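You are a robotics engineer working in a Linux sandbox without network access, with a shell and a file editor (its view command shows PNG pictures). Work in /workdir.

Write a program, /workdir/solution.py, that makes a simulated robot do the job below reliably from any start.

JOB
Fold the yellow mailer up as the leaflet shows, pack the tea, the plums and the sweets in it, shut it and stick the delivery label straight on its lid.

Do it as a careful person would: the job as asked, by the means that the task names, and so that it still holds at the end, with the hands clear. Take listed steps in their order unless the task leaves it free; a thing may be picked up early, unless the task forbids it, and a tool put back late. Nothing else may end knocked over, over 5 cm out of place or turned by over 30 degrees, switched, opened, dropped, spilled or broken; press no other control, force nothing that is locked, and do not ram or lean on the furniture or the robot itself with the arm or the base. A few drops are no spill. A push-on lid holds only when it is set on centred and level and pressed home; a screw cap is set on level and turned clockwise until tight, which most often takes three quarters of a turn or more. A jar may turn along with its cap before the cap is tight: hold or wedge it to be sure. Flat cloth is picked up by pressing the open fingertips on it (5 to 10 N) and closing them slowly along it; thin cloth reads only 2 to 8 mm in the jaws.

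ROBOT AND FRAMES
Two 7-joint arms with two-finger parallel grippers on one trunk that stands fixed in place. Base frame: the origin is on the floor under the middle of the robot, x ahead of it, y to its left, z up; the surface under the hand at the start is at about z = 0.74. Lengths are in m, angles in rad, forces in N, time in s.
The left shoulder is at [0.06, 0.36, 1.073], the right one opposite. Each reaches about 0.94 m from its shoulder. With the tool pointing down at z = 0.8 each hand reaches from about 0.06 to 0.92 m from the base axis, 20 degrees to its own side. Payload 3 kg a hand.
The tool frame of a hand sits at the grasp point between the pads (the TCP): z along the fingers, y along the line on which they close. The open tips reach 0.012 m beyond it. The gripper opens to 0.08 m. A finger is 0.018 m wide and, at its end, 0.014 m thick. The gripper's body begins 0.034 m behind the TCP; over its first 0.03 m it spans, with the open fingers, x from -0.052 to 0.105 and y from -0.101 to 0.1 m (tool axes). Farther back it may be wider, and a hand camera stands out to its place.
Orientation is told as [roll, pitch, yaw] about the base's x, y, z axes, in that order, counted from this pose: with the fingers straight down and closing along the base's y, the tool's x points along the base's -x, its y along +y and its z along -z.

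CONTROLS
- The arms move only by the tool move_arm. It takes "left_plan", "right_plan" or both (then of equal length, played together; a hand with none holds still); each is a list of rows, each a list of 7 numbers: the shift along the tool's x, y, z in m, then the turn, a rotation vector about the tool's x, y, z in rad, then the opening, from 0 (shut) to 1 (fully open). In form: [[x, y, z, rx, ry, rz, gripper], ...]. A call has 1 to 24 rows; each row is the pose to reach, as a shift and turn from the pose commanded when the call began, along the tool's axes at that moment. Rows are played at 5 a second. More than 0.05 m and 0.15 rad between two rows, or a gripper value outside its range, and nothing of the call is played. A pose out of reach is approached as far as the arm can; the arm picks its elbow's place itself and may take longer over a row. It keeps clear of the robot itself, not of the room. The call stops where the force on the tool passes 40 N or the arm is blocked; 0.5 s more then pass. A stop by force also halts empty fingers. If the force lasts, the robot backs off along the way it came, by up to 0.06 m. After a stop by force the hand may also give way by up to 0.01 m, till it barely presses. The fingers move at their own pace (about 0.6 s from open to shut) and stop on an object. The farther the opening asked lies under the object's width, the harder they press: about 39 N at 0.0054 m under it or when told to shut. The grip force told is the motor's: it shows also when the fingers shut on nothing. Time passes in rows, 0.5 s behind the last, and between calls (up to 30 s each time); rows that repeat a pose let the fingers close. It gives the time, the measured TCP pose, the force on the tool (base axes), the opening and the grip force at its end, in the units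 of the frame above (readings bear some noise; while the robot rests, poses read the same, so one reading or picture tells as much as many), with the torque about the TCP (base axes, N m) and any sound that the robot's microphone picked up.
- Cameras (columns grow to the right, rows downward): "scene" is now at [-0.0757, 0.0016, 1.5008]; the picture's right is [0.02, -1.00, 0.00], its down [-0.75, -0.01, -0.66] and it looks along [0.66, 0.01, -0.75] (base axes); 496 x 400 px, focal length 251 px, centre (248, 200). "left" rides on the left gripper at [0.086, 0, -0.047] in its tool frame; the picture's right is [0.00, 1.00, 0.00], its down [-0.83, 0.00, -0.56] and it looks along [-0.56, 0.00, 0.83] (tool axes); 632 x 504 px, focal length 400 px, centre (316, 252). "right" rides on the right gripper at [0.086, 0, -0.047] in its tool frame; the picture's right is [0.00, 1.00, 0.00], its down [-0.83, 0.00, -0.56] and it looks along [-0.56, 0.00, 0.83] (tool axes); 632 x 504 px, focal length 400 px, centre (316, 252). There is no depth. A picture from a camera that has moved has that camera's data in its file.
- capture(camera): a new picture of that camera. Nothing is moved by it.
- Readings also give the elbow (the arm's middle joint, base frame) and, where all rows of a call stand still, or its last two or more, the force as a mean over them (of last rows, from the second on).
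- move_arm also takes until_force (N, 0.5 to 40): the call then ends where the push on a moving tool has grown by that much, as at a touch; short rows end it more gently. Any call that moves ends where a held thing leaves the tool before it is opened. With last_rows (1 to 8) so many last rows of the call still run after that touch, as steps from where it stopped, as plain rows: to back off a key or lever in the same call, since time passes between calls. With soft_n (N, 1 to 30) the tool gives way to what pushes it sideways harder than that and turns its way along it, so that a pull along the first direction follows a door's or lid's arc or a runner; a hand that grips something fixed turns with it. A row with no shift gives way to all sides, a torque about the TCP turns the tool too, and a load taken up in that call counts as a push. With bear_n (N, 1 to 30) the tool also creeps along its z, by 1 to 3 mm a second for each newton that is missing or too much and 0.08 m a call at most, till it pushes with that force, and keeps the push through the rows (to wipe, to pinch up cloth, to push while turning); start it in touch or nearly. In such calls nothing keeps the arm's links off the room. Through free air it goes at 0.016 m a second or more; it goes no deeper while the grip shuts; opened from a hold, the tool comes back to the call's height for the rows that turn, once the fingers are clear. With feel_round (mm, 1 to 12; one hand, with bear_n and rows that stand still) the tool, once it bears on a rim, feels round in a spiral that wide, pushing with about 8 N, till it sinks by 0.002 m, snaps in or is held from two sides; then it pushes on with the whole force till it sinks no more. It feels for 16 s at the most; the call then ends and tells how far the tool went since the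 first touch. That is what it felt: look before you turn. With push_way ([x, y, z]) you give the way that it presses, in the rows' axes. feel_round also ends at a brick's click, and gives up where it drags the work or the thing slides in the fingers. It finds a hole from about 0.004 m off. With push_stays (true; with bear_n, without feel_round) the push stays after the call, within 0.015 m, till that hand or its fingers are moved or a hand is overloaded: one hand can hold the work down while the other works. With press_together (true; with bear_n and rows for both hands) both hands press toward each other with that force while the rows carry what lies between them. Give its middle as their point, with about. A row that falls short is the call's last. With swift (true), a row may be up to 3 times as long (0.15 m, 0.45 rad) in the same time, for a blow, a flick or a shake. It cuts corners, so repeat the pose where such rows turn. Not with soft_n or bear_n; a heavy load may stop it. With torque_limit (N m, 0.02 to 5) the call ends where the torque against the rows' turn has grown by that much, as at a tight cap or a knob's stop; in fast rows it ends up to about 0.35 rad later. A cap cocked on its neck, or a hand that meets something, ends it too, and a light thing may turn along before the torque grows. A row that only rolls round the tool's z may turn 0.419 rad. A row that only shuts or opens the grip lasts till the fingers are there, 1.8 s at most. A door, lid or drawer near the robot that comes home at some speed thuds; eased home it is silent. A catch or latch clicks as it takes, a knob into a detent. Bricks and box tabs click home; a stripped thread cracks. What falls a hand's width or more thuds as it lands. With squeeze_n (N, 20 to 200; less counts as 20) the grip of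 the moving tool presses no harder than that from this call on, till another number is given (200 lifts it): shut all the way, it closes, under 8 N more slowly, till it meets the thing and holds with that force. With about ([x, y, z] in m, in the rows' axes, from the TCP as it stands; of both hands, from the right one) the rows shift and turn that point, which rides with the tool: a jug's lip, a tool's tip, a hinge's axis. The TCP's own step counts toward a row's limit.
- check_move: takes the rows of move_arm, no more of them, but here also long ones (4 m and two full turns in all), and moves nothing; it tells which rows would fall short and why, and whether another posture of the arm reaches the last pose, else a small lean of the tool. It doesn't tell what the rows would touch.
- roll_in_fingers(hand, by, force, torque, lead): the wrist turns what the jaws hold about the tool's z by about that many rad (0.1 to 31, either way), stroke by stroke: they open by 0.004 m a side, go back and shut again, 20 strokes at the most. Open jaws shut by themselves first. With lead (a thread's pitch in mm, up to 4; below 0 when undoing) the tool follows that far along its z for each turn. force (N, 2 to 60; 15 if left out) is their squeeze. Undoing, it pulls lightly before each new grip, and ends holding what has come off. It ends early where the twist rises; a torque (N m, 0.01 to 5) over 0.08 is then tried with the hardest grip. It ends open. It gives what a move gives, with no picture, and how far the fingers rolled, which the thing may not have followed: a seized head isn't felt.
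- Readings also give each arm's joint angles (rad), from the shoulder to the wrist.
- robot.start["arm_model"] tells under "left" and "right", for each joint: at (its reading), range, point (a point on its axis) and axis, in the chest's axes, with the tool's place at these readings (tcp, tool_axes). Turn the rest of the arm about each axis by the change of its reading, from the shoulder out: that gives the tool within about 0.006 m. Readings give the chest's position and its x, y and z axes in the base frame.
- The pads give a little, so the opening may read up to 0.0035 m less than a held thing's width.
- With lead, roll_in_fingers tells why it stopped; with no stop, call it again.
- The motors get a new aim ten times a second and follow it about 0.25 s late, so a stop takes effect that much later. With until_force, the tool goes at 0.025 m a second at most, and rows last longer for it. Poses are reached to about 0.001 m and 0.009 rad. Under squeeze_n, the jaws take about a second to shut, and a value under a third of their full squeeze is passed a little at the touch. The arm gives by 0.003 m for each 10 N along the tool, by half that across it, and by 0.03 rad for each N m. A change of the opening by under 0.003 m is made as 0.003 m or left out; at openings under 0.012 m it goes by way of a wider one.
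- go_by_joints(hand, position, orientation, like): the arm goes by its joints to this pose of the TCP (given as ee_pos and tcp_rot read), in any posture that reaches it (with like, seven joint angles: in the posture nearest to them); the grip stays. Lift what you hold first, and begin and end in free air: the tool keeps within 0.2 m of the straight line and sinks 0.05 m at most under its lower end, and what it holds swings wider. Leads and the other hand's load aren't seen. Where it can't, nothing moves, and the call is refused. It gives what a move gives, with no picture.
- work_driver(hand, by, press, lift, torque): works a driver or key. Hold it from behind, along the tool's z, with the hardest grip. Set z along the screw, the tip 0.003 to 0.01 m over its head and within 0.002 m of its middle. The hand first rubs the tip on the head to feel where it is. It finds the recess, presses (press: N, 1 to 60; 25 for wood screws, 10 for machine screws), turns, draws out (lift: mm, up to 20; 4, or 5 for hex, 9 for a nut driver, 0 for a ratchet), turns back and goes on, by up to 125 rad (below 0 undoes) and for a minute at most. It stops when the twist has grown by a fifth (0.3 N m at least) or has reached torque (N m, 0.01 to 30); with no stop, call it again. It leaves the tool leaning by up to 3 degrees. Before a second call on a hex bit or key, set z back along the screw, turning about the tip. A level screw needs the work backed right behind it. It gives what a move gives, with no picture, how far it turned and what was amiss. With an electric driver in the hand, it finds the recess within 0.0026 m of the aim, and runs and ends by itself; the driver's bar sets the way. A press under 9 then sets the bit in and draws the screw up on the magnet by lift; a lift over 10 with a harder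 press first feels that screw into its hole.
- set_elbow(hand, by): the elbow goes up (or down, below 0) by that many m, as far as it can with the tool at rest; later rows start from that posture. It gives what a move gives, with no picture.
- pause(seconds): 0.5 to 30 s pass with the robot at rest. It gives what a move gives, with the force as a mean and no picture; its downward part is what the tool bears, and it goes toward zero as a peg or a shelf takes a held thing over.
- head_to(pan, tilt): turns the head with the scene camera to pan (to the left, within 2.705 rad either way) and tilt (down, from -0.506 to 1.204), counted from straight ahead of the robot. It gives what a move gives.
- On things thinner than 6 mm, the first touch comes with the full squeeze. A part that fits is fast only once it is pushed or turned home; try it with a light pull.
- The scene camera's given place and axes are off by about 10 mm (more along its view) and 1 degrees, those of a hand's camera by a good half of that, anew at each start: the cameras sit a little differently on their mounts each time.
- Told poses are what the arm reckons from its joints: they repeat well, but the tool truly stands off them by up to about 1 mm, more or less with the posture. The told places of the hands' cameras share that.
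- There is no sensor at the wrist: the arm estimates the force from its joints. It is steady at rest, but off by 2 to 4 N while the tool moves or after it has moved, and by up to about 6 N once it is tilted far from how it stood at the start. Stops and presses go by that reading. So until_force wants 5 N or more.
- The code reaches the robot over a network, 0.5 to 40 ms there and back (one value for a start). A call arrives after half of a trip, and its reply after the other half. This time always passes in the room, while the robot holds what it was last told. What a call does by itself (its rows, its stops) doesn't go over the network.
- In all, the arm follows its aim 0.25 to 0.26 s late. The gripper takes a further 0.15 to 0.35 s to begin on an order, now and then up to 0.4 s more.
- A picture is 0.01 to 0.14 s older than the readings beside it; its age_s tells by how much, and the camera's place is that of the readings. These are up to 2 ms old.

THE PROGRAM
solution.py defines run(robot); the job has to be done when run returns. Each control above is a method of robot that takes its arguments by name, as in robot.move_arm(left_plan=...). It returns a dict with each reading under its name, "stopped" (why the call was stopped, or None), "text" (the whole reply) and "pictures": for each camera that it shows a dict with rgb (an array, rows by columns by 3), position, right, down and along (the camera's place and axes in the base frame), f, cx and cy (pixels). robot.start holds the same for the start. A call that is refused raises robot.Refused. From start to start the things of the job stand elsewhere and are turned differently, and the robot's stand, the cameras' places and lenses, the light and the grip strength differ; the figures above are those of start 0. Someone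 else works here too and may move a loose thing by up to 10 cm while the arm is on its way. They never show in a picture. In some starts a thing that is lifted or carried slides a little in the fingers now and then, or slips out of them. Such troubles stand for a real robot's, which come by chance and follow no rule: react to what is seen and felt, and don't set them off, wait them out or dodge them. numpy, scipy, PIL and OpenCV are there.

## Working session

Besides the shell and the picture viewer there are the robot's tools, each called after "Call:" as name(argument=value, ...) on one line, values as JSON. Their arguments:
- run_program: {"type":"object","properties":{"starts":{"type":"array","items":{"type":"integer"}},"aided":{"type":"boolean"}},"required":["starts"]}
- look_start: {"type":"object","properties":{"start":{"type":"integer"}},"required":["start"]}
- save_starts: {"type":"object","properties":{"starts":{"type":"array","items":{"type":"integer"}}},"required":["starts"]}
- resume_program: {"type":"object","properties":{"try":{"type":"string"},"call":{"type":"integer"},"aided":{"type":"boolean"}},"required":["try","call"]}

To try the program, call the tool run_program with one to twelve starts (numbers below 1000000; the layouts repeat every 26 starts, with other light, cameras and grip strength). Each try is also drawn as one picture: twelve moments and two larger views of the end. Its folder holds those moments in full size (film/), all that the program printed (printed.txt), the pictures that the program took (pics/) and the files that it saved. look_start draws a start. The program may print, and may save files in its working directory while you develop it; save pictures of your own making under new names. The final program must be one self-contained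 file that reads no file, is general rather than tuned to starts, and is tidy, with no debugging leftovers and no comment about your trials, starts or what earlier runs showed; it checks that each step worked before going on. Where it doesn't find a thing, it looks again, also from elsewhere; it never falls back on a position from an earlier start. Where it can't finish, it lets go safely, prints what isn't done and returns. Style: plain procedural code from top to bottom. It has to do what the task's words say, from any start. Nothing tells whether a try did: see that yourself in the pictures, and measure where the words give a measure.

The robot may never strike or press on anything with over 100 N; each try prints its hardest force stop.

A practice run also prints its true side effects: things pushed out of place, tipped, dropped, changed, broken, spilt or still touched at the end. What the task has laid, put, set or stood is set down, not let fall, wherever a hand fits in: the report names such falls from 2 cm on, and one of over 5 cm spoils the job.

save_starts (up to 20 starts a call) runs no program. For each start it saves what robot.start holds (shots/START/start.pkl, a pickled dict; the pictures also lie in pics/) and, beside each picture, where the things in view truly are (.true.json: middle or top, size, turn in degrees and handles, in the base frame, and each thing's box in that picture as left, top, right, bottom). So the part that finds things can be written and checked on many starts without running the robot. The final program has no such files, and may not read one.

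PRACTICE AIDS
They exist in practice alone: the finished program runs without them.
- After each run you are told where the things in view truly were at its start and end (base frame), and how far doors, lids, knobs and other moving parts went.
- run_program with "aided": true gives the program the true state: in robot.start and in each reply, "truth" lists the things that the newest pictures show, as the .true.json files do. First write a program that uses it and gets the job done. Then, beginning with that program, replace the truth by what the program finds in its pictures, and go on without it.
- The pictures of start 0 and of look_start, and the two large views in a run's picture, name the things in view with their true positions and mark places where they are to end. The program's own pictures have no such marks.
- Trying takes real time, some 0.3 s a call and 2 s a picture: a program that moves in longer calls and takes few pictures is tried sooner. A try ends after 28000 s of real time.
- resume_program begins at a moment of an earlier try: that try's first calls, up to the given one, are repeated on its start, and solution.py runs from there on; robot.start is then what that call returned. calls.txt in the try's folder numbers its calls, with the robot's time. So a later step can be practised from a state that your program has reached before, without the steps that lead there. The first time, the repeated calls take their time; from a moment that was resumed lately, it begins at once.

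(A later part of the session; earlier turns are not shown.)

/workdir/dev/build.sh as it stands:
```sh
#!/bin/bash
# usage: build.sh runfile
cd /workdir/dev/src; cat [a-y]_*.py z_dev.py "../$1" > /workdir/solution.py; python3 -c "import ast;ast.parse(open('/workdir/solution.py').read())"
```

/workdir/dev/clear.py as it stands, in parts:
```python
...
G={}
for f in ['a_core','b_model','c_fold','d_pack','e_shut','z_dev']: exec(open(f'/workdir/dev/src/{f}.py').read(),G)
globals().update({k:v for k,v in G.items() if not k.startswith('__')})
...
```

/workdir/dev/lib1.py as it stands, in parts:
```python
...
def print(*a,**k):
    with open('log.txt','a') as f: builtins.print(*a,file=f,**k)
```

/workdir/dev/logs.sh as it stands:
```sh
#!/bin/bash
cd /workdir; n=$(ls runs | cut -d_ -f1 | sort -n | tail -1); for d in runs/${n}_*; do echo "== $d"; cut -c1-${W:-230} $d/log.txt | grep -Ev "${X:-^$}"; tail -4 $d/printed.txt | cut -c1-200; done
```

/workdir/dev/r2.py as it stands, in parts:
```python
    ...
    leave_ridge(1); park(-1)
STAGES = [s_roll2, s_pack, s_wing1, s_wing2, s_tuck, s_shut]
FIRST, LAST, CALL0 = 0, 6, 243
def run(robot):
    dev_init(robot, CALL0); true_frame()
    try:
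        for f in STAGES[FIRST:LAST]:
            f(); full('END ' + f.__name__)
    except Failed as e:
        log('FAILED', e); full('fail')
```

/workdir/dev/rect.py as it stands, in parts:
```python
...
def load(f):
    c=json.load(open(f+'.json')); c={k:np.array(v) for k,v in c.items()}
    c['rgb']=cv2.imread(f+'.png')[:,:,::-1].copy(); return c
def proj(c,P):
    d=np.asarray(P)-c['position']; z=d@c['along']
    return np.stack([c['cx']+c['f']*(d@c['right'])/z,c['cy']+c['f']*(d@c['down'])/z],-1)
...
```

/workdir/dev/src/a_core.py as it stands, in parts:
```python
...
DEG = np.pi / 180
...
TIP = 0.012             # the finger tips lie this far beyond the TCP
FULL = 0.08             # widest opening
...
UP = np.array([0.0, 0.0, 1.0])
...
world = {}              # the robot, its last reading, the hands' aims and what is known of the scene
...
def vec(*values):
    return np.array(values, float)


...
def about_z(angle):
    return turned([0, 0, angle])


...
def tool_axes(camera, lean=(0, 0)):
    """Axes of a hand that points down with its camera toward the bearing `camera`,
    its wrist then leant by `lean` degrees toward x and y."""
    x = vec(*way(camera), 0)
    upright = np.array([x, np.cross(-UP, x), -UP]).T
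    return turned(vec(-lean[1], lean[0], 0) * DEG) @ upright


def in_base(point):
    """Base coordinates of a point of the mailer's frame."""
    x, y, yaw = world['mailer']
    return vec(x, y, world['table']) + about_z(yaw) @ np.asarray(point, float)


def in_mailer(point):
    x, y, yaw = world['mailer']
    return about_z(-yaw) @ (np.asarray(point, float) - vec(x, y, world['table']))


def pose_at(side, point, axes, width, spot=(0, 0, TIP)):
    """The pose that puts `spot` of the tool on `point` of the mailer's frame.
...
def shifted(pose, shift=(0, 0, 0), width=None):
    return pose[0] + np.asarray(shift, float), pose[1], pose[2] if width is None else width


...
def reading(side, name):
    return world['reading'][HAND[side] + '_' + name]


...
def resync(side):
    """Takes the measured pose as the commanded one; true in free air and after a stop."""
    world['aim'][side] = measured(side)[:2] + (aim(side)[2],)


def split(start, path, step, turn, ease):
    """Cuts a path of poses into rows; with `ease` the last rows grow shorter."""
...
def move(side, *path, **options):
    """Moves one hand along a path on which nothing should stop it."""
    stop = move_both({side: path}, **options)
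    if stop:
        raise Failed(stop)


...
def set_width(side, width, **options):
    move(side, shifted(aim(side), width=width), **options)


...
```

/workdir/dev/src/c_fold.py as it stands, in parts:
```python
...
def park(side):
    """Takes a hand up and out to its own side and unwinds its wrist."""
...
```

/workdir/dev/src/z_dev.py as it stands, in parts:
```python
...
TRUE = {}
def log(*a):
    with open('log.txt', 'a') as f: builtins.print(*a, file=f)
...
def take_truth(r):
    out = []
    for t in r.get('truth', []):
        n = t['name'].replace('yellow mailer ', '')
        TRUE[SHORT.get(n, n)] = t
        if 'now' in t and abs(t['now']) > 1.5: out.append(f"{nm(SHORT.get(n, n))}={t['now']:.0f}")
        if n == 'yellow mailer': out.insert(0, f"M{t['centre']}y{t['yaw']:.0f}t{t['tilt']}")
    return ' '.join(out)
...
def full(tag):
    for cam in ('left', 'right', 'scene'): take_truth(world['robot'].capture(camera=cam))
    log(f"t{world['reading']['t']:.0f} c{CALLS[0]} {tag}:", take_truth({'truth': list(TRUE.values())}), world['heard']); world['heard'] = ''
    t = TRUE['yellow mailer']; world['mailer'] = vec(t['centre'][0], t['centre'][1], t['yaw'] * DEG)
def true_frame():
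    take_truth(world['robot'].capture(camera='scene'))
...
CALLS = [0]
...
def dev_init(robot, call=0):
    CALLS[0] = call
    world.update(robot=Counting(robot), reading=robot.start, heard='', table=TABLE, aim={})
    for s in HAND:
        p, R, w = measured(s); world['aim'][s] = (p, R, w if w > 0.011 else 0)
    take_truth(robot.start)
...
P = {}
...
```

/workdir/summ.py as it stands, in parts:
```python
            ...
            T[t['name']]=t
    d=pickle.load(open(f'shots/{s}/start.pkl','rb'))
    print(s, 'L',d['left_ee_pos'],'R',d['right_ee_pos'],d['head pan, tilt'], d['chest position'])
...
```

View /workdir/m2.png

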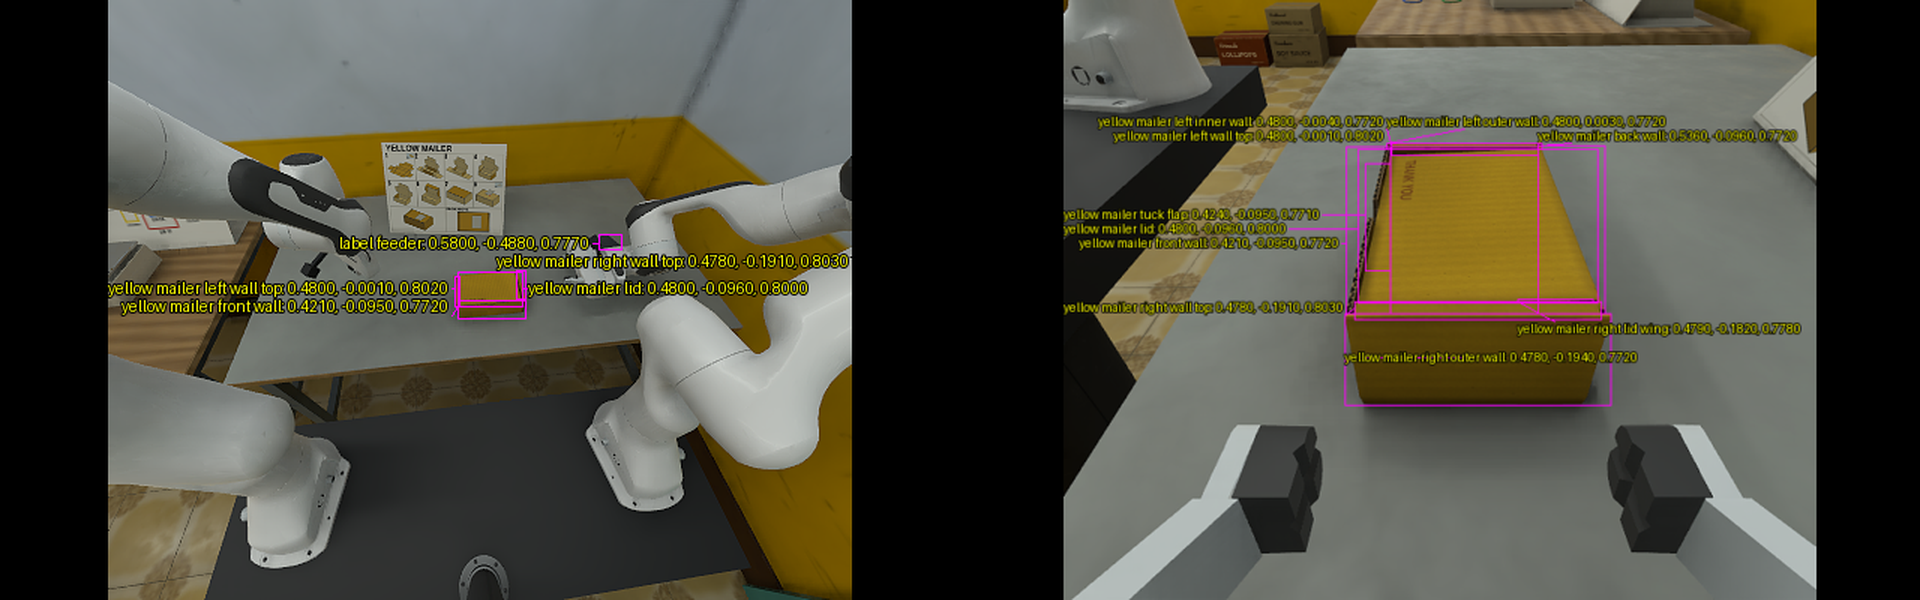

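```bash
cd /workdir && cat > dev/src/f_label.py <<'EOF'


# ---------------------------------------------------------------- the label

LABEL_HEIGHT = 0.075    # the label lies this high on its feeder
LABEL_X = 0.02          # where the leaflet shows its middle on the lid
LID_TOP = 0.062
PINCH_LEAN = 55


def label_pose(place, y, height, width):
    """The right hand, leaning toward the label's free end, with its tips `y` from the middle of a label at `place`."""
    axes = about_z(place[2]) @ tool_axes(0, (0, -PINCH_LEAN))
    tips = vec(*place[:2], world['table'] + height) + about_z(place[2]) @ vec(0, y, 0)
    return tips - TIP * axes[:, 2], axes, width


def take_label(place):
    grip = label_pose(place, -0.027, LABEL_HEIGHT, 0.03)
    back = -grip[1][:, 2]
    move(1, shifted(grip, back * 0.05 + UP * 0.08), shifted(grip, back * 0.03))
    resync(1)
    move(1, grip, step=0.008)
    note('at label', 1)
    set_width(1, 0, squeeze_n=20)
    note('pinched', 1)
    move(1, label_pose(place, -0.024, LABEL_HEIGHT + 0.025, 0), step=0.005)
    note('peel 25', 1)
    move(1, label_pose(place, -0.012, LABEL_HEIGHT + 0.055, 0), step=0.006)
    note('peel 55', 1)
    move(1, label_pose(place, -0.012, LABEL_HEIGHT + 0.11, 0), step=0.01)
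    note('peeled', 1)
EOF
sed -i "s/'e_shut','z_dev'/'e_shut','f_label','z_dev'/" dev/clear.py
python3 - <<'EOF'
s=open('/workdir/dev/r2.py').read()
a=s.index('STAGES =')
s=s[:a]+'''def lab(tag):
    for cam in ('left',): take_truth(world['robot'].capture(camera=cam))
    t = TRUE['delivery label']; log('   ', tag, np.round(in_mailer(t['centre']) * 1000), t['yaw'], t['tilt'], t['size'], t['foot_top_z'], 'F', np.round(reading(1, 'force')), reading(1, 'opening'), world['heard'])
def s_label():
    global note
    P['quiet'] = 0
    park(1); take_truth(world['robot'].capture(camera='right')); true_frame()
    t = TRUE['delivery label']; place = vec(*t['centre'][:2], t['yaw'] * DEG)
    keep = world['mailer']; world['mailer'] = place
    move(-1, pose_at(-1, (0.16, 0, 0.2), tool_axes(180, (60, 0)), FULL), pose_at(-1, (0.16, 0, 0.085), tool_axes(180, (70, 0)), FULL))
    note = lambda tag, side=None: lab(tag)
    take_label(place)
    world['mailer'] = keep
    move(-1, pose_at(-1, (0.13, 0, 0.2), tool_axes(180, (60, 0)), FULL), pose_at(-1, (0.13, 0, 0.085), tool_axes(180, (70, 0)), FULL))
    spot = vec(*in_base((LABEL_X, 0.002, 0))[:2], keep[2])
    move(1, label_pose(spot, -0.027, 0.19, 0), label_pose(spot, -0.02, 0.125, 0), step=0.02)
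    lab('over')
    for y, z in [(-0.016, 0.04), (-0.022, 0.025), (-0.026, 0.0135)]:
        move(1, label_pose(spot, y, LID_TOP + z, 0), step=0.003); lab('z %s' % z)
    move(1, label_pose(spot, -0.026, LID_TOP + 0.02, 0.012), label_pose(spot, -0.026, LID_TOP + 0.02, 0.012), step=0.003); lab('open')
    move(1, label_pose(spot, -0.046, LID_TOP + 0.02, 0.012), step=0.003); lab('back 20')
    move(1, label_pose(spot, -0.076, LID_TOP + 0.03, 0.012), step=0.005); lab('back 50')
STAGES = [s_roll2, s_pack, s_wing1, s_wing2, s_tuck, s_shut, s_label]
FIRST, LAST, CALL0 = 6, 7, 397
'''+s[s.index('def run(robot)'):]
open('/workdir/dev/r2.py','w').write(s)
s=open('/workdir/dev/src/z_dev.py').read()
s=s.replace("""    t = TRUE['yellow mailer']; world['mailer'] = vec(t['centre'][0], t['centre'][1], t['yaw'] * DEG)
CALLS""","""    t = TRUE.get('yellow mailer') or dict(centre=[0.479, -0.096], yaw=-90); world['mailer'] = vec(t['centre'][0], t['centre'][1], t['yaw'] * DEG)
CALLS""").replace("""    t = TRUE['yellow mailer']; world['mailer'] = vec(t['centre'][0], t['centre'][1], t['yaw'] * DEG)
def true_frame""","""    t = TRUE.get('yellow mailer') or dict(centre=[0.479, -0.096], yaw=-90); world['mailer'] = vec(t['centre'][0], t['centre'][1], t['yaw'] * DEG)
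def true_frame""")
open('/workdir/dev/src/z_dev.py','w').write(s)
EOF
dev/build.sh r2.py
```

```text
(no output)
```

Call:
resume_program(try="066_start7", call=397, aided=true)

```text
start 7: the program ran to its end; ended at 695 s after 9 calls; force stops 1, the hardest at 49 N; side effects: order tea broken; picture: runs/067_start7/film.png
truly, at the start (base frame, m): yellow mailer middle [0.483, -0.07, 0.741], turned -92.0 degrees; tea middle [0.6, 0.191, 0.752], turned 150.0 degrees; yellow mailer inside top [0.487, -0.07, 0.743], turned -92.0 degrees; plums middle [0.604, 0.305, 0.751], turned 93.0 degrees; sweets middle [0.434, 0.243, 0.749], turned 127.0 degrees; delivery label middle [0.54, -0.504, 0.815], turned -68.0 degrees; yellow mailer right lid wing middle [0.654, -0.186, 0.741], turned to 0.0 degrees (shut 90.0, open 0.0); yellow mailer right back ear middle [0.565, -0.193, 0.741], turned to 0.0 degrees (shut 90.0, open 0.0); yellow mailer lid middle [0.657, -0.076, 0.741], turned to -0.0 degrees (shut 90.0, open 0.0); yellow mailer back wall middle [0.571, -0.073, 0.741], turned to -0.0 degrees (shut 90.0, open 0.0); yellow mailer right outer wall middle [0.478, -0.199, 0.741], turned to -0.0 degrees (shut 90.0, open 0.0); yellow mailer tuck flap middle [0.74, -0.08, 0.741], turned to -0.0 degrees (shut 90.0, open 0.0); yellow mailer right inner wall middle [0.475, -0.266, 0.741], turned to 0.0 degrees (shut 90.0, open 0.0); yellow mailer left inner wall middle [0.491, 0.126, 0.741], turned to 0.0 degrees (shut 90.0, open 0.0); yellow mailer left lid wing middle [0.662, 0.033, 0.741], turned to 0.0 degrees (shut 90.0, open 0.0); yellow mailer left wall top middle [0.489, 0.093, 0.741], turned to 0.0 degrees (shut 90.0, open 0.0)
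truly, at the end (base frame, m): yellow mailer middle [0.494, -0.092, 0.741], turned -97.0 degrees; yellow mailer inside top [0.498, -0.093, 0.743], turned -97.0 degrees; sweets middle [0.434, 0.243, 0.749], turned 127.0 degrees; delivery label middle [0.54, -0.504, 0.815], turned -68.0 degrees; yellow mailer right lid wing middle [0.481, -0.178, 0.819], turned to 91.5 degrees (shut 90.0, open 0.0); label feeder middle [0.58, -0.488, 0.777], turned -68.0 degrees; yellow mailer right wall top middle [0.482, -0.186, 0.803], turned to 76.1 degrees (shut 90.0, open 0.0); yellow mailer right outer wall middle [0.481, -0.19, 0.772], turned to 89.7 degrees (shut 90.0, open 0.0); yellow mailer tuck flap middle [0.436, -0.085, 0.864], turned to 49.8 degrees (shut 90.0, open 0.0); yellow mailer lid middle [0.506, -0.094, 0.836], turned to 52.6 degrees (shut 90.0, open 0.0); yellow mailer front wall middle [0.437, -0.085, 0.772], turned to 89.8 degrees (shut 90.0, open 0.0); yellow mailer left wall top middle [0.506, 0.002, 0.802], turned to 91.3 degrees (shut 90.0, open 0.0); yellow mailer left inner wall middle [0.506, -0.001, 0.772], turned to 88.0 degrees (shut 90.0, open 0.0); yellow mailer left front ear middle [0.474, 0.006, 0.771], turned to 89.5 degrees (shut 90.0, open 0.0)
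truly, parts that move: yellow mailer right lid wing turns from 90 (shut) to 0 (open) degrees: 0 at the start, 0 to 91.5 on the way, 91.5 at the end; yellow mailer right back ear turns from 90 (shut) to 0 (open) degrees: 0 at the start, 0 to 0 on the way, 0 at the end; yellow mailer lid turns from 90 (shut) to 0 (open) degrees: -0 at the start, -6.7 to 86.8 on the way, 52.6 at the end; yellow mailer back wall turns from 90 (shut) to 0 (open) degrees: -0 at the start, -0 to 91.3 on the way, 90.3 at the end; yellow mailer right outer wall turns from 90 (shut) to 0 (open) degrees: -0 at the start, -0 to 90.4 on the way, 89.7 at the end; yellow mailer tuck flap turns from 90 (shut) to 0 (open) degrees: -0 at the start, -0.6 to 111.9 on the way, 49.8 at the end; yellow mailer right inner wall turns from 90 (shut) to 0 (open) degrees: 0 at the start, 0 to 103 on the way, 103 at the end; yellow mailer left inner wall turns from 90 (shut) to 0 (open) degrees: 0 at the start, 0 to 139.5 on the way, 88 at the end
```

```bash
cd /workdir && dev/logs.sh | sed -E 's/ [LR](fe|be|out|inn)=-?[0-9]+//g' | tail -27; ls runs/067*/pics/*.png | wc -l
```

```text
== runs/067_start7
   STOP 403 stopped in row 22 (right hand): the force on the tool passed its limit at 49 N (the readings are from after the stop) (hand on the other arm); the com
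FAILED stopped in row 22 (right hand): the force on the tool passed its limit at 49 N (the readings are from after the stop) (hand on the other arm); the commanded pose is now the measured one
t695 c406 fail: M[0.494, -0.092, 0.741]y-97t0 Rtop=76 lid=53 tuck=50 back=90 front=90 Ltop=91 Lwin=94 Rwin=92 
7
```

```bash
cd /workdir; cat > dev/r3.py <<'EOF'
def lab(tag):
    for cam in ('left',): take_truth(world['robot'].capture(camera=cam))
    t = TRUE['delivery label']; log('   ', tag, np.round(in_mailer(t['centre']) * 1000), t['yaw'], t['tilt'], t['size'], t['foot_top_z'], 'F', np.round(reading(1, 'force')), reading(1, 'opening'), world['heard'])
def run(robot):
    global note
    dev_init(robot, 0); true_frame()
    try:
        park(1); take_truth(world['robot'].capture(camera='right')); true_frame()
        t = TRUE['delivery label']; place = vec(*t['centre'][:2], t['yaw'] * DEG)
        world['mailer'] = place
        move(1, label_pose(place, -0.07, 0.2, 0.03))
        move(-1, pose_at(-1, (0.2, 0, 0.22), tool_axes(-90, (30, 0)), FULL), pose_at(-1, (0.12, 0, 0.075), tool_axes(180, (72, 0)), FULL))
        note = lambda tag, side=None: lab(tag)
        take_label(place)
        spot = vec(*in_base((0, 0.055, 0))[:2], place[2]); top = 0.075
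        move(1, label_pose(spot, -0.02, top + 0.06, 0), step=0.02)
        lab('over')
        for y, z in [(-0.016, 0.04), (-0.022, 0.025), (-0.026, 0.0135)]:
            move(1, label_pose(spot, y, top + z, 0), step=0.003); lab('z %s' % z)
        move(1, label_pose(spot, -0.026, top + 0.02, 0.012), label_pose(spot, -0.026, top + 0.02, 0.012), step=0.003); lab('open')
        move(1, label_pose(spot, -0.046, top + 0.02, 0.012), step=0.003); lab('back 20')
        move(1, label_pose(spot, -0.076, top + 0.03, 0.012), step=0.005); lab('back 50')
    except Failed as e:
        log('FAILED', e); full('fail')
EOF
dev/build.sh r3.py
```

```text
(no output)
```

Call:
run_program(starts=[11,23], aided=true)

```text
start 11: the program ran to its end; ended at 36 s after 33 calls; force stops 0; side effects: none; picture: runs/068_start11/film.png
truly, at the start (base frame, m): yellow mailer middle [0.477, 0.037, 0.741], turned -5.0 degrees; tea middle [0.606, 0.427, 0.752], turned 107.0 degrees; yellow mailer inside top [0.478, 0.041, 0.743], turned -5.0 degrees; plums middle [0.432, 0.382, 0.751], turned 36.0 degrees; sweets middle [0.439, 0.477, 0.749], turned -82.0 degrees; delivery label middle [0.474, -0.246, 0.815], turned -98.0 degrees; yellow mailer right inner wall middle [0.673, 0.021, 0.741], turned to 0.0 degrees (shut 90.0, open 0.0); yellow mailer right wall top middle [0.64, 0.024, 0.741], turned to 0.0 degrees (shut 90.0, open 0.0); yellow mailer right outer wall middle [0.606, 0.026, 0.741], turned to -0.0 degrees (shut 90.0, open 0.0); leaflet middle [0.884, -0.029, 0.873], turned -87.0 degrees; yellow mailer right front ear middle [0.59, -0.059, 0.741], turned to -0.0 degrees (shut 90.0, open 0.0); yellow mailer right back ear middle [0.604, 0.113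, 0.741], turned to 0.0 degrees (shut 90.0, open 0.0); yellow mailer tuck flap middle [0.498, 0.293, 0.741], turned to -0.0 degrees (shut 90.0, open 0.0); yellow mailer left lid wing middle [0.382, 0.221, 0.741], turned to 0.0 degrees (shut 90.0, open 0.0); yellow mailer lid middle [0.491, 0.211, 0.741], turned to -0.0 degrees (shut 90.0, open 0.0); yellow mailer right lid wing middle [0.601, 0.203, 0.741], turned to 0.0 degrees (shut 90.0, open 0.0)
truly, at the end (base frame, m): yellow mailer middle [0.477, 0.037, 0.741], turned -5.0 degrees; tea middle [0.606, 0.427, 0.752], turned 107.0 degrees; yellow mailer inside top [0.478, 0.041, 0.743], turned -5.0 degrees; plums middle [0.432, 0.382, 0.751], turned 36.0 degrees; sweets middle [0.439, 0.477, 0.749], turned -82.0 degrees; delivery label middle [0.526, -0.253, 0.816], turned -98.0 degrees; yellow mailer front wall middle [0.47, -0.05, 0.741], turned to 0.0 degrees (shut 90.0, open 0.0); label feeder middle [0.516, -0.252, 0.777], turned -98.0 degrees; yellow mailer right front ear middle [0.59, -0.059, 0.741], turned to -0.0 degrees (shut 90.0, open 0.0); yellow mailer left front ear middle [0.35, -0.04, 0.741], turned to -0.0 degrees (shut 90.0, open 0.0); yellow mailer right outer wall middle [0.606, 0.026, 0.741], turned to -0.0 degrees (shut 90.0, open 0.0); yellow mailer right wall top middle [0.64, 0.024, 0.741], turned to 0.0 degrees (shut 90.0, open 0.0); yellow mailer left outer wall middle [0.349, 0.047, 0.741], turned to -0.0 degrees (shut 90.0, open 0.0); yellow mailer right inner wall middle [0.673, 0.021, 0.741], turned to 0.0 degrees (shut 90.0, open 0.0); yellow mailer back wall middle [0.484, 0.125, 0.741], turned to -0.0 degrees (shut 90.0, open 0.0); yellow mailer left wall top middle [0.315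, 0.05, 0.741], turned to -0.0 degrees (shut 90.0, open 0.0)
truly, parts that move: yellow mailer right inner wall turns from 90 (shut) to 0 (open) degrees: 0 at the start, 0 to 0 on the way, 0 at the end; yellow mailer right wall top turns from 90 (shut) to 0 (open) degrees: 0 at the start, 0 to 0 on the way, 0 at the end; yellow mailer right outer wall turns from 90 (shut) to 0 (open) degrees: -0 at the start, -0 to -0 on the way, -0 at the end; yellow mailer right front ear turns from 90 (shut) to 0 (open) degrees: -0 at the start, -0 to -0 on the way, -0 at the end; yellow mailer right back ear turns from 90 (shut) to 0 (open) degrees: 0 at the start, 0 to 0 on the way, 0 at the end; yellow mailer tuck flap turns from 90 (shut) to 0 (open) degrees: -0 at the start, -0 to -0 on the way, -0 at the end; yellow mailer left lid wing turns from 90 (shut) to 0 (open) degrees: 0 at the start, 0 to 0 on the way, 0 at the end; yellow mailer lid turns from 90 (shut) to 0 (open) degrees: -0 at the start, -0 to -0 on the way, -0 at the end

start 23: the program ran to its end; ended at 15 s after 11 calls; force stops 0; side effects: none; picture: runs/068_start23/film.png
truly, at the start (base frame, m): yellow mailer middle [0.539, 0.122, 0.741], turned -74.0 degrees; tea middle [0.6, 0.364, 0.752], turned 102.0 degrees; yellow mailer inside top [0.543, 0.123, 0.743], turned -74.0 degrees; plums middle [0.543, 0.462, 0.751], turned 142.0 degrees; sweets middle [0.755, 0.51, 0.749], turned -38.0 degrees; delivery label middle [0.69, -0.156, 0.815], turned -58.0 degrees; yellow mailer left inner wall middle [0.485, 0.311, 0.741], turned to 0.0 degrees (shut 90.0, open 0.0); yellow mailer left wall top middle [0.494, 0.279, 0.741], turned to 0.0 degrees (shut 90.0, open 0.0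); yellow mailer left outer wall middle [0.503, 0.246, 0.741], turned to -0.0 degrees (shut 90.0, open 0.0); yellow mailer left back ear middle [0.589, 0.262, 0.741], turned to 0.0 degrees (shut 90.0, open 0.0); yellow mailer left front ear middle [0.422, 0.214, 0.741], turned to -0.0 degrees (shut 90.0, open 0.0); yellow mailer right front ear middle [0.488, -0.018, 0.741], turned to -0.0 degrees (shut 90.0, open 0.0); yellow mailer left lid wing middle [0.677, 0.275, 0.741], turned to 0.0 degrees (shut 90.0, open 0.0); yellow mailer front wall middle [0.454, 0.098, 0.741], turned to 0.0 degrees (shut 90.0, open 0.0); yellow mailer right outer wall middle [0.574, -0.002, 0.741], turned to -0.0 degrees (shut 90.0, open 0.0); yellow mailer right wall top middle [0.584, -0.035, 0.741], turned to 0.0 degrees (shut 90.0, open 0.0)
truly, at the end (base frame, m): yellow mailer middle [0.539, 0.122, 0.741], turned -74.0 degrees; tea middle [0.6, 0.364, 0.752], turned 102.0 degrees; yellow mailer inside top [0.543, 0.123, 0.743], turned -74.0 degrees; plums middle [0.543, 0.462, 0.751], turned 142.0 degrees; sweets middle [0.755, 0.51, 0.749], turned -38.0 degrees; delivery label middle [0.69, -0.156, 0.815], turned -58.0 degrees; yellow mailer right inner wall middle [0.593, -0.067, 0.741], turned to 0.0 degrees (shut 90.0, open 0.0); yellow mailer right wall top middle [0.584, -0.035, 0.741], turned to 0.0 degrees (shut 90.0, open 0.0); yellow mailer right outer wall middle [0.574, -0.002, 0.741], turned to -0.0 degrees (shut 90.0, open 0.0); yellow mailer right back ear middle [0.655, 0.03, 0.741], turned to 0.0 degrees (shut 90.0, open 0.0); label feeder middle [0.727, -0.133, 0.777], turned -58.0 degrees; yellow mailer right front ear middle [0.488, -0.018, 0.741], turned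 to -0.0 degrees (shut 90.0, open 0.0); yellow mailer right lid wing middle [0.737, 0.065, 0.741], turned to 0.0 degrees (shut 90.0, open 0.0); yellow mailer back wall middle [0.623, 0.146, 0.741], turned to -0.0 degrees (shut 90.0, open 0.0); yellow mailer front wall middle [0.454, 0.098, 0.741], turned to 0.0 degrees (shut 90.0, open 0.0); yellow mailer lid middle [0.706, 0.17, 0.741], turned to -0.0 degrees (shut 90.0, open 0.0)
truly, parts that move: yellow mailer left inner wall turns from 90 (shut) to 0 (open) degrees: 0 at the start, 0 to 0 on the way, 0 at the end; yellow mailer left wall top turns from 90 (shut) to 0 (open) degrees: 0 at the start, 0 to 0 on the way, 0 at the end; yellow mailer left outer wall turns from 90 (shut) to 0 (open) degrees: -0 at the start, -0 to -0 on the way, -0 at the end; yellow mailer left back ear turns from 90 (shut) to 0 (open) degrees: 0 at the start, 0 to 0 on the way, 0 at the end; yellow mailer left front ear turns from 90 (shut) to 0 (open) degrees: -0 at the start, -0 to -0 on the way, -0 at the end; yellow mailer right front ear turns from 90 (shut) to 0 (open) degrees: -0 at the start, -0 to -0 on the way, -0 at the end; yellow mailer left lid wing turns from 90 (shut) to 0 (open) degrees: 0 at the start, 0 to 0 on the way, 0 at the end; yellow mailer front wall turns from 90 (shut) to 0 (open) degrees: 0 at the start, 0 to 0 on the way, 0 at the end
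```

```bash
cd /workdir && dev/logs.sh; python3 - <<'EOF'
import glob
from PIL import Image
d=sorted(glob.glob('runs/068_*'))[0]
fs=sorted(glob.glob(d+'/pics/*left.png'),key=lambda f:int(f.split('/')[-1].split('_')[0]))[1:]
W=Image.new('RGB',(420*4,335*3))
for i,f in enumerate(fs[:12]): W.paste(Image.open(f).convert('RGB').point(lambda v:int(255*(v/255)**0.7)).resize((420,335),Image.LANCZOS),(420*(i%4),335*(i//4)))
W.save('m2.png')
EOF
```

```text
== runs/068_start11
    at label [ 0.  0. 75.] -98.0 0 [0.06, 0.08, 0.0] [0.815, 0.816] F [-1. -1.  0.] 0.0303 
    pinched [-0.  1. 82.] -98.0 0 [0.06, 0.08, 0.0] [0.815, 0.829] F [ 1. -6. 16.] 0.001 
    peel 25 [ 0.  0. 92.] -98.0 24 [0.06, 0.08, 0.0] [0.815, 0.849] F [ 1. -2. -2.] 0.0003 
    peel 55 [  0.   7. 114.] -98.0 39 [0.06, 0.08, 0.0] [0.829, 0.879] F [ 0. -1. -1.] 0.0003 
    peeled [  0.   7. 169.] -98.0 40 [0.06, 0.08, 0.0] [0.884, 0.934] F [-1. -1. -1.] 0.0003 
    over [  0.  55. 119.] -98.0 40 [0.06, 0.08, 0.0] [0.834, 0.884] F [-2. -2.  1.] 0.0003 
    z 0.04 [ -0.  59. 100.] -98.0 39 [0.06, 0.08, 0.0] [0.815, 0.864] F [ 0. -2. -1.] 0.0003 
    z 0.025 [ 0. 57. 92.] -98.0 24 [0.06, 0.08, 0.0] [0.815, 0.849] F [-1. -3.  0.] 0.0003 
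    z 0.0135 [ 0. 55. 86.] -98.0 11 [0.06, 0.08, 0.0] [0.815, 0.838] F [-2. -2.  1.] 0.0003 
    open [-0. 53. 86.] -98.0 18 [0.06, 0.08, 0.0] [0.815, 0.837] F [ 1. -2. -1.] 0.0122 
    back 20 [-0. 52. 76.] -98.0 2 [0.06, 0.08, 0.0] [0.815, 0.817] F [ 2. -2. -1.] 0.0122 
    back 50 [-0. 52. 76.] -98.0 2 [0.06, 0.08, 0.0] [0.815, 0.817] F [-0. -2. -1.] 0.0122 
== runs/068_start23
   TEXT 8 right hand out of reach, approached as far as the arm can: row 1 (row 1: joint 6 at its end (1 is at the shoulder); short by 0.016 m and 0.0 rad)
FAILED the right hand fell short
t14 c11 fail: M[0.539, 0.122, 0.741]y-74t0 
```

View /workdir/m2.png

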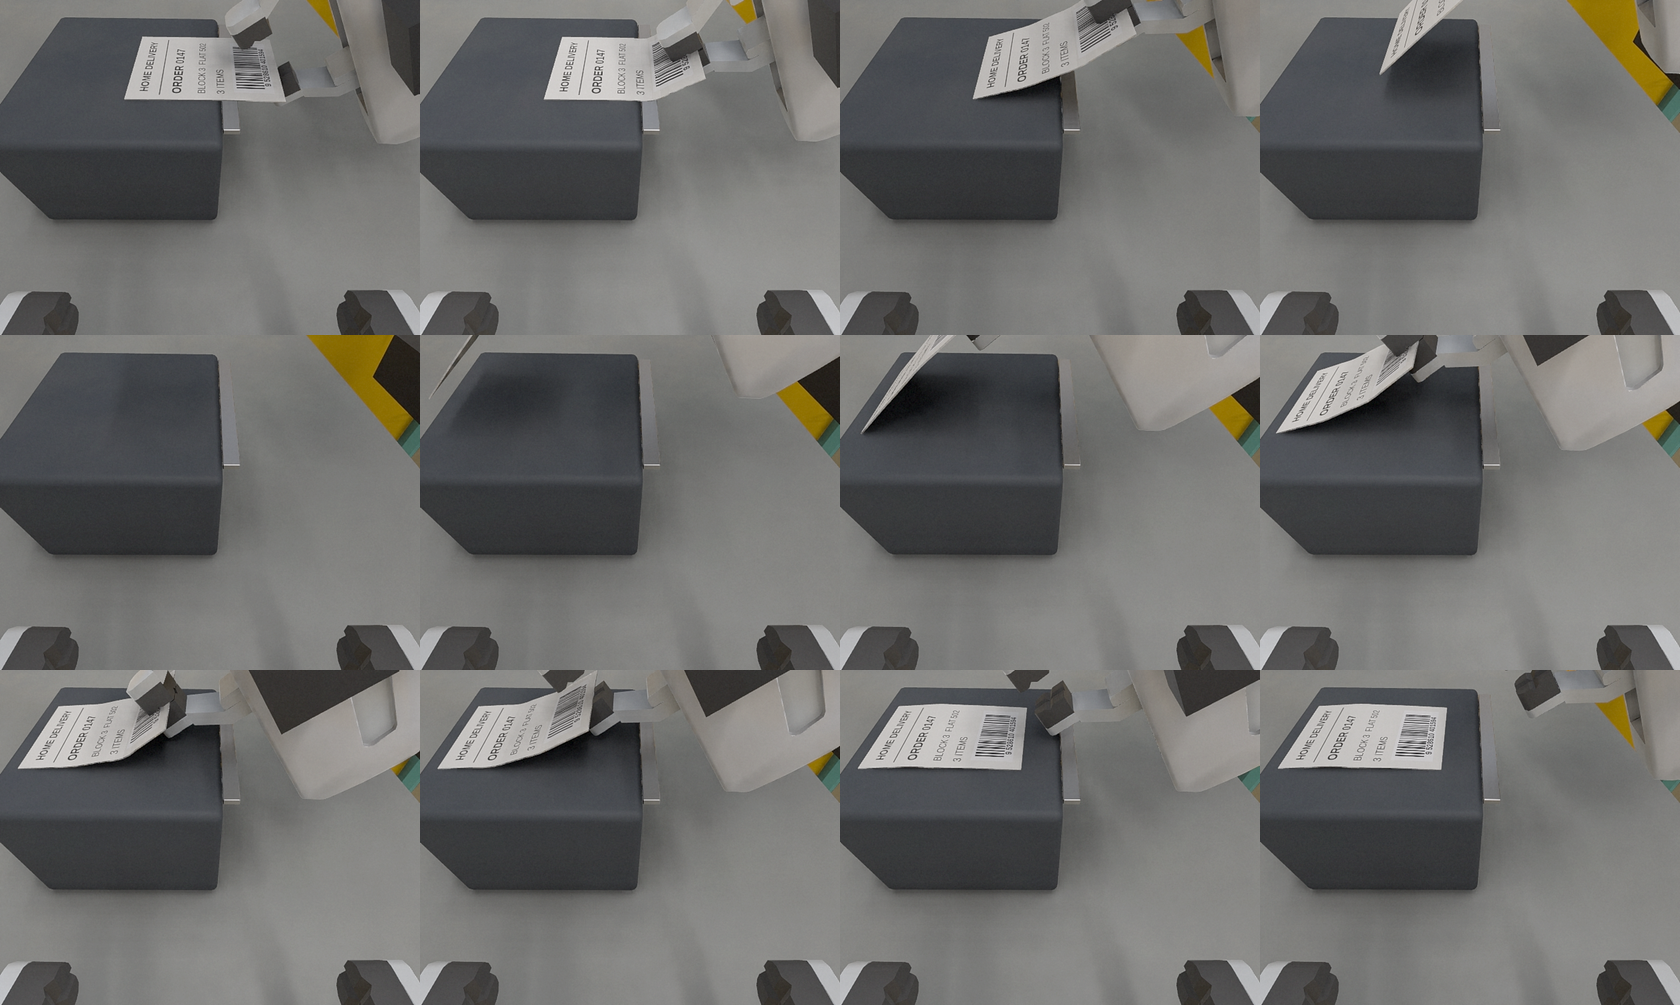

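```bash
cd /workdir
python3 - <<'EOF'
import json,glob,pickle,numpy as np
exec(open('dev/src/z_dev.py').read().split('EDGES=')[1].split('\n')[0].join(['E=','']))
L={}
for s in range(26):
    T={}
    for f in glob.glob(f'shots/{s}/pics/*.true.json'):
        d=json.load(open(f)); d=d if isinstance(d,list) else d.get('things',d)
        for t in d: T[t['name']]=t
    g=lambda n:(T[n]['centre'][:2]+[T[n]['yaw']]) if n in T else None
    L[s]=dict(edge=0.235+0.05*round((E[s][2]-0.235)/0.05),**{k:g(n) for k,n in dict(m='yellow mailer',tea='tea',plums='plums',sweets='sweets',label='delivery label',feeder='label feeder',leaf='leaflet').items()})
    if L[s]['label'] is None and L[s]['feeder']:
        x,y,a=L[s]['feeder']; L[s]['label']=[round(x-0.043*np.cos(np.radians(a+90)),3),round(y-0.043*np.sin(np.radians(a+90)),3),a]
    l=L[s]; print(s,'%.3f'%l['edge'],'M',l['m'],'lab',l['label'],'leaf',l['leaf'],T['leaflet']['size'] if 'leaflet' in T else '', [l[k] and l[k][:2] for k in('tea','plums','sweets')])
json.dump(L,open('dev/layouts.json','w'))
m=pickle.load(open('shots/0/start.pkl','rb'))['arm_model']['right']; print(m['range'])
EOF
```

```text
0 0.285 M [0.602, 0.081, -40.0] lab [0.485, -0.379, -95.0] leaf None  [[0.652, 0.499], [0.503, 0.359], [0.635, 0.401]]
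1 0.335 M [0.476, -0.002, -68.0] lab [0.664, -0.417, -76.0] leaf None  [[0.777, 0.216], [0.676, 0.196], [0.591, 0.323]]
2 0.335 M [0.528, -0.043, -104.0] lab [0.684, -0.313, -88.0] leaf None  [[0.733, 0.33], [0.501, 0.236], [0.589, 0.349]]
3 0.235 M [0.382, 0.125, -122.0] lab [0.412, -0.296, -99.0] leaf [0.838, 0.005, -109.0] [0.42, 0.193, 0.265] [[0.569, 0.54], [0.309, 0.339], [0.428, 0.414]]
4 0.285 M [0.381, 0.141, -100.0] lab [0.479, -0.214, -125.0] leaf None  [[0.581, 0.484], [0.619, 0.298], [0.444, 0.474]]
5 0.385 M [0.532, 0.042, -116.0] lab [0.741, -0.333, -77.0] leaf None  [[0.606, 0.463], [0.504, 0.319], [0.665, 0.309]]
6 0.285 M [0.479, 0.103, -109.0] lab [0.64, -0.239, -89.0] leaf [0.919, 0.063, -75.0] [0.42, 0.193, 0.265] [[0.709, 0.447], [0.511, 0.381], [0.675, 0.349]]
7 0.285 M [0.483, -0.07, -92.0] lab [0.54, -0.504, -68.0] leaf None  [[0.6, 0.191], [0.604, 0.305], [0.434, 0.243]]
8 0.285 M [0.391, -0.046, -86.0] lab [0.514, -0.402, -69.0] leaf None  [[0.548, 0.181], [0.53, 0.301], [0.663, 0.198]]
9 0.285 M [0.377, 0.015, -92.0] lab [0.579, -0.371, -106.0] leaf None  [[0.65, 0.205], [0.494, 0.244], [0.529, 0.383]]
10 0.285 M [0.539, 0.039, 131.0] lab [0.488, -0.322, -120.0] leaf None  [[0.676, 0.331], [0.455, 0.452], [0.387, 0.308]]
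11 0.285 M [0.477, 0.037, -5.0] lab [0.474, -0.246, -98.0] leaf [0.884, -0.029, -87.0] [0.42, 0.193, 0.265] [[0.606, 0.427], [0.432, 0.382], [0.439, 0.477]]
12 0.335 M [0.612, -0.054, 80.0] lab [0.646, -0.343, -112.0] leaf None  [[0.471, 0.28], [0.495, 0.19], [0.594, 0.286]]
13 0.285 M [0.51, 0.083, -41.0] lab [0.455, -0.315, -72.0] leaf None  [[0.64, 0.419], [0.429, 0.463], [0.723, 0.489]]
14 0.335 M [0.586, -0.004, -12.0] lab [0.599, -0.348, -59.0] leaf None  [[0.605, 0.339], [0.594, 0.431], [0.401, 0.226]]
15 0.335 M [0.609, -0.11, -44.0] lab [0.461, -0.5, -68.0] leaf None  [[0.726, 0.251], [0.503, 0.144], [0.607, 0.185]]
16 0.285 M [0.401, 0.136, -110.0] lab [0.537, -0.215, -123.0] leaf None  [[0.562, 0.379], [0.488, 0.54], [0.373, 0.371]]
17 0.235 M [0.4, 0.154, -102.0] lab [0.423, -0.104, -121.0] leaf None  [[0.542, 0.492], [0.387, 0.509], [0.637, 0.388]]
18 0.235 M [0.451, -0.092, -7.0] lab [0.57, -0.345, -116.0] leaf None  [[0.604, 0.25], [0.384, 0.438], [0.307, 0.25]]
19 0.285 M [0.465, -0.028, -21.0] lab [0.535, -0.358, -75.0] leaf [0.927, -0.045, -87.0] [0.42, 0.193, 0.265] [[0.754, 0.251], [0.486, 0.389], [0.369, 0.36]]
20 0.385 M [0.565, -0.143, 90.0] lab [0.531, -0.468, -75.0] leaf None  [[0.772, 0.109], [0.557, 0.331], [0.522, 0.212]]
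21 0.285 M [0.566, 0.152, 157.0] lab [0.434, -0.322, -125.0] leaf None  [[0.65, 0.349], [0.45, 0.43], [0.639, 0.448]]
22 0.235 M [0.46, 0.097, -97.0] lab [0.541, -0.235, -77.0] leaf None  [[0.634, 0.433], [0.319, 0.364], [0.55, 0.552]]
23 0.335 M [0.539, 0.122, -74.0] lab [0.69, -0.156, -58.0] leaf None  [[0.6, 0.364], [0.543, 0.462], [0.755, 0.51]]
24 0.385 M [0.565, -0.158, 109.0] lab [0.735, -0.409, -111.0] leaf None  [[0.815, 0.336], [0.65, 0.196], [0.627, 0.314]]
25 0.235 M [0.395, -0.03, -87.0] lab [0.455, -0.39, -63.0] leaf [0.835, -0.015, -71.0] [0.42, 0.193, 0.265] [[0.576, 0.188], [0.552, 0.408], [0.429, 0.304]]
[[-2.86234, 2.86234], [-1.72788, 1.72788], [-2.86234, 2.86234], [0.10472, 3.03687], [-2.86234, 2.86234], [-0.57596, 3.12414], [-3.64774, 2.07694]]
```

```bash
cd /workdir && cat dev/rect.py | head -30; python3 - <<'EOF'
import pickle,numpy as np,cv2
tiles=[]
for s in range(26):
    p=pickle.load(open(f'shots/{s}/start.pkl','rb'))['pictures']['scene']
    xs=np.arange(1.25,0.1,-0.005); ys=np.arange(0.9,-0.9,-0.005)
    X,Y=np.meshgrid(xs,ys,indexing='ij'); d=np.stack([X,Y,X*0+0.74],-1)-p['position']
    z=d@p['along']; u=p['cx']+p['f']*(d@p['right'])/z; v=p['cy']+p['f']*(d@p['down'])/z
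    im=cv2.remap(np.ascontiguousarray(p['rgb']),u.astype('f4'),v.astype('f4'),cv2.INTER_LINEAR)
    im=(255*(im/255)**0.7).astype('u1'); cv2.putText(im,str(s),(4,16),0,0.6,(255,0,0),2); tiles.append(im)
tiles+= [tiles[0]*0]*4
W=np.vstack([np.hstack(tiles[i:i+5]) for i in range(0,30,5)])
cv2.imwrite('m2.png',W[:,:,::-1]); print(W.shape)
EOF
```

```text
import json,numpy as np,cv2
def load(f):
    c=json.load(open(f+'.json')); c={k:np.array(v) for k,v in c.items()}
    c['rgb']=cv2.imread(f+'.png')[:,:,::-1].copy(); return c
def proj(c,P):
    d=np.asarray(P)-c['position']; z=d@c['along']
    return np.stack([c['cx']+c['f']*(d@c['right'])/z,c['cy']+c['f']*(d@c['down'])/z],-1)
def rect(c,o,yaw,xr,yr,res,z):
    X,Y=np.meshgrid(np.arange(xr[0],xr[1],res),np.arange(yr[1],yr[0],-res))
    ca,sa=np.cos(yaw),np.sin(yaw)
    P=np.stack([o[0]+ca*X-sa*Y,o[1]+sa*X+ca*Y,0*X+z],-1)
    uv=proj(c,P).astype(np.float32)
    return cv2.remap(c['rgb'],uv[...,0],uv[...,1],cv2.INTER_CUBIC)
(1380, 1800, 3)
```

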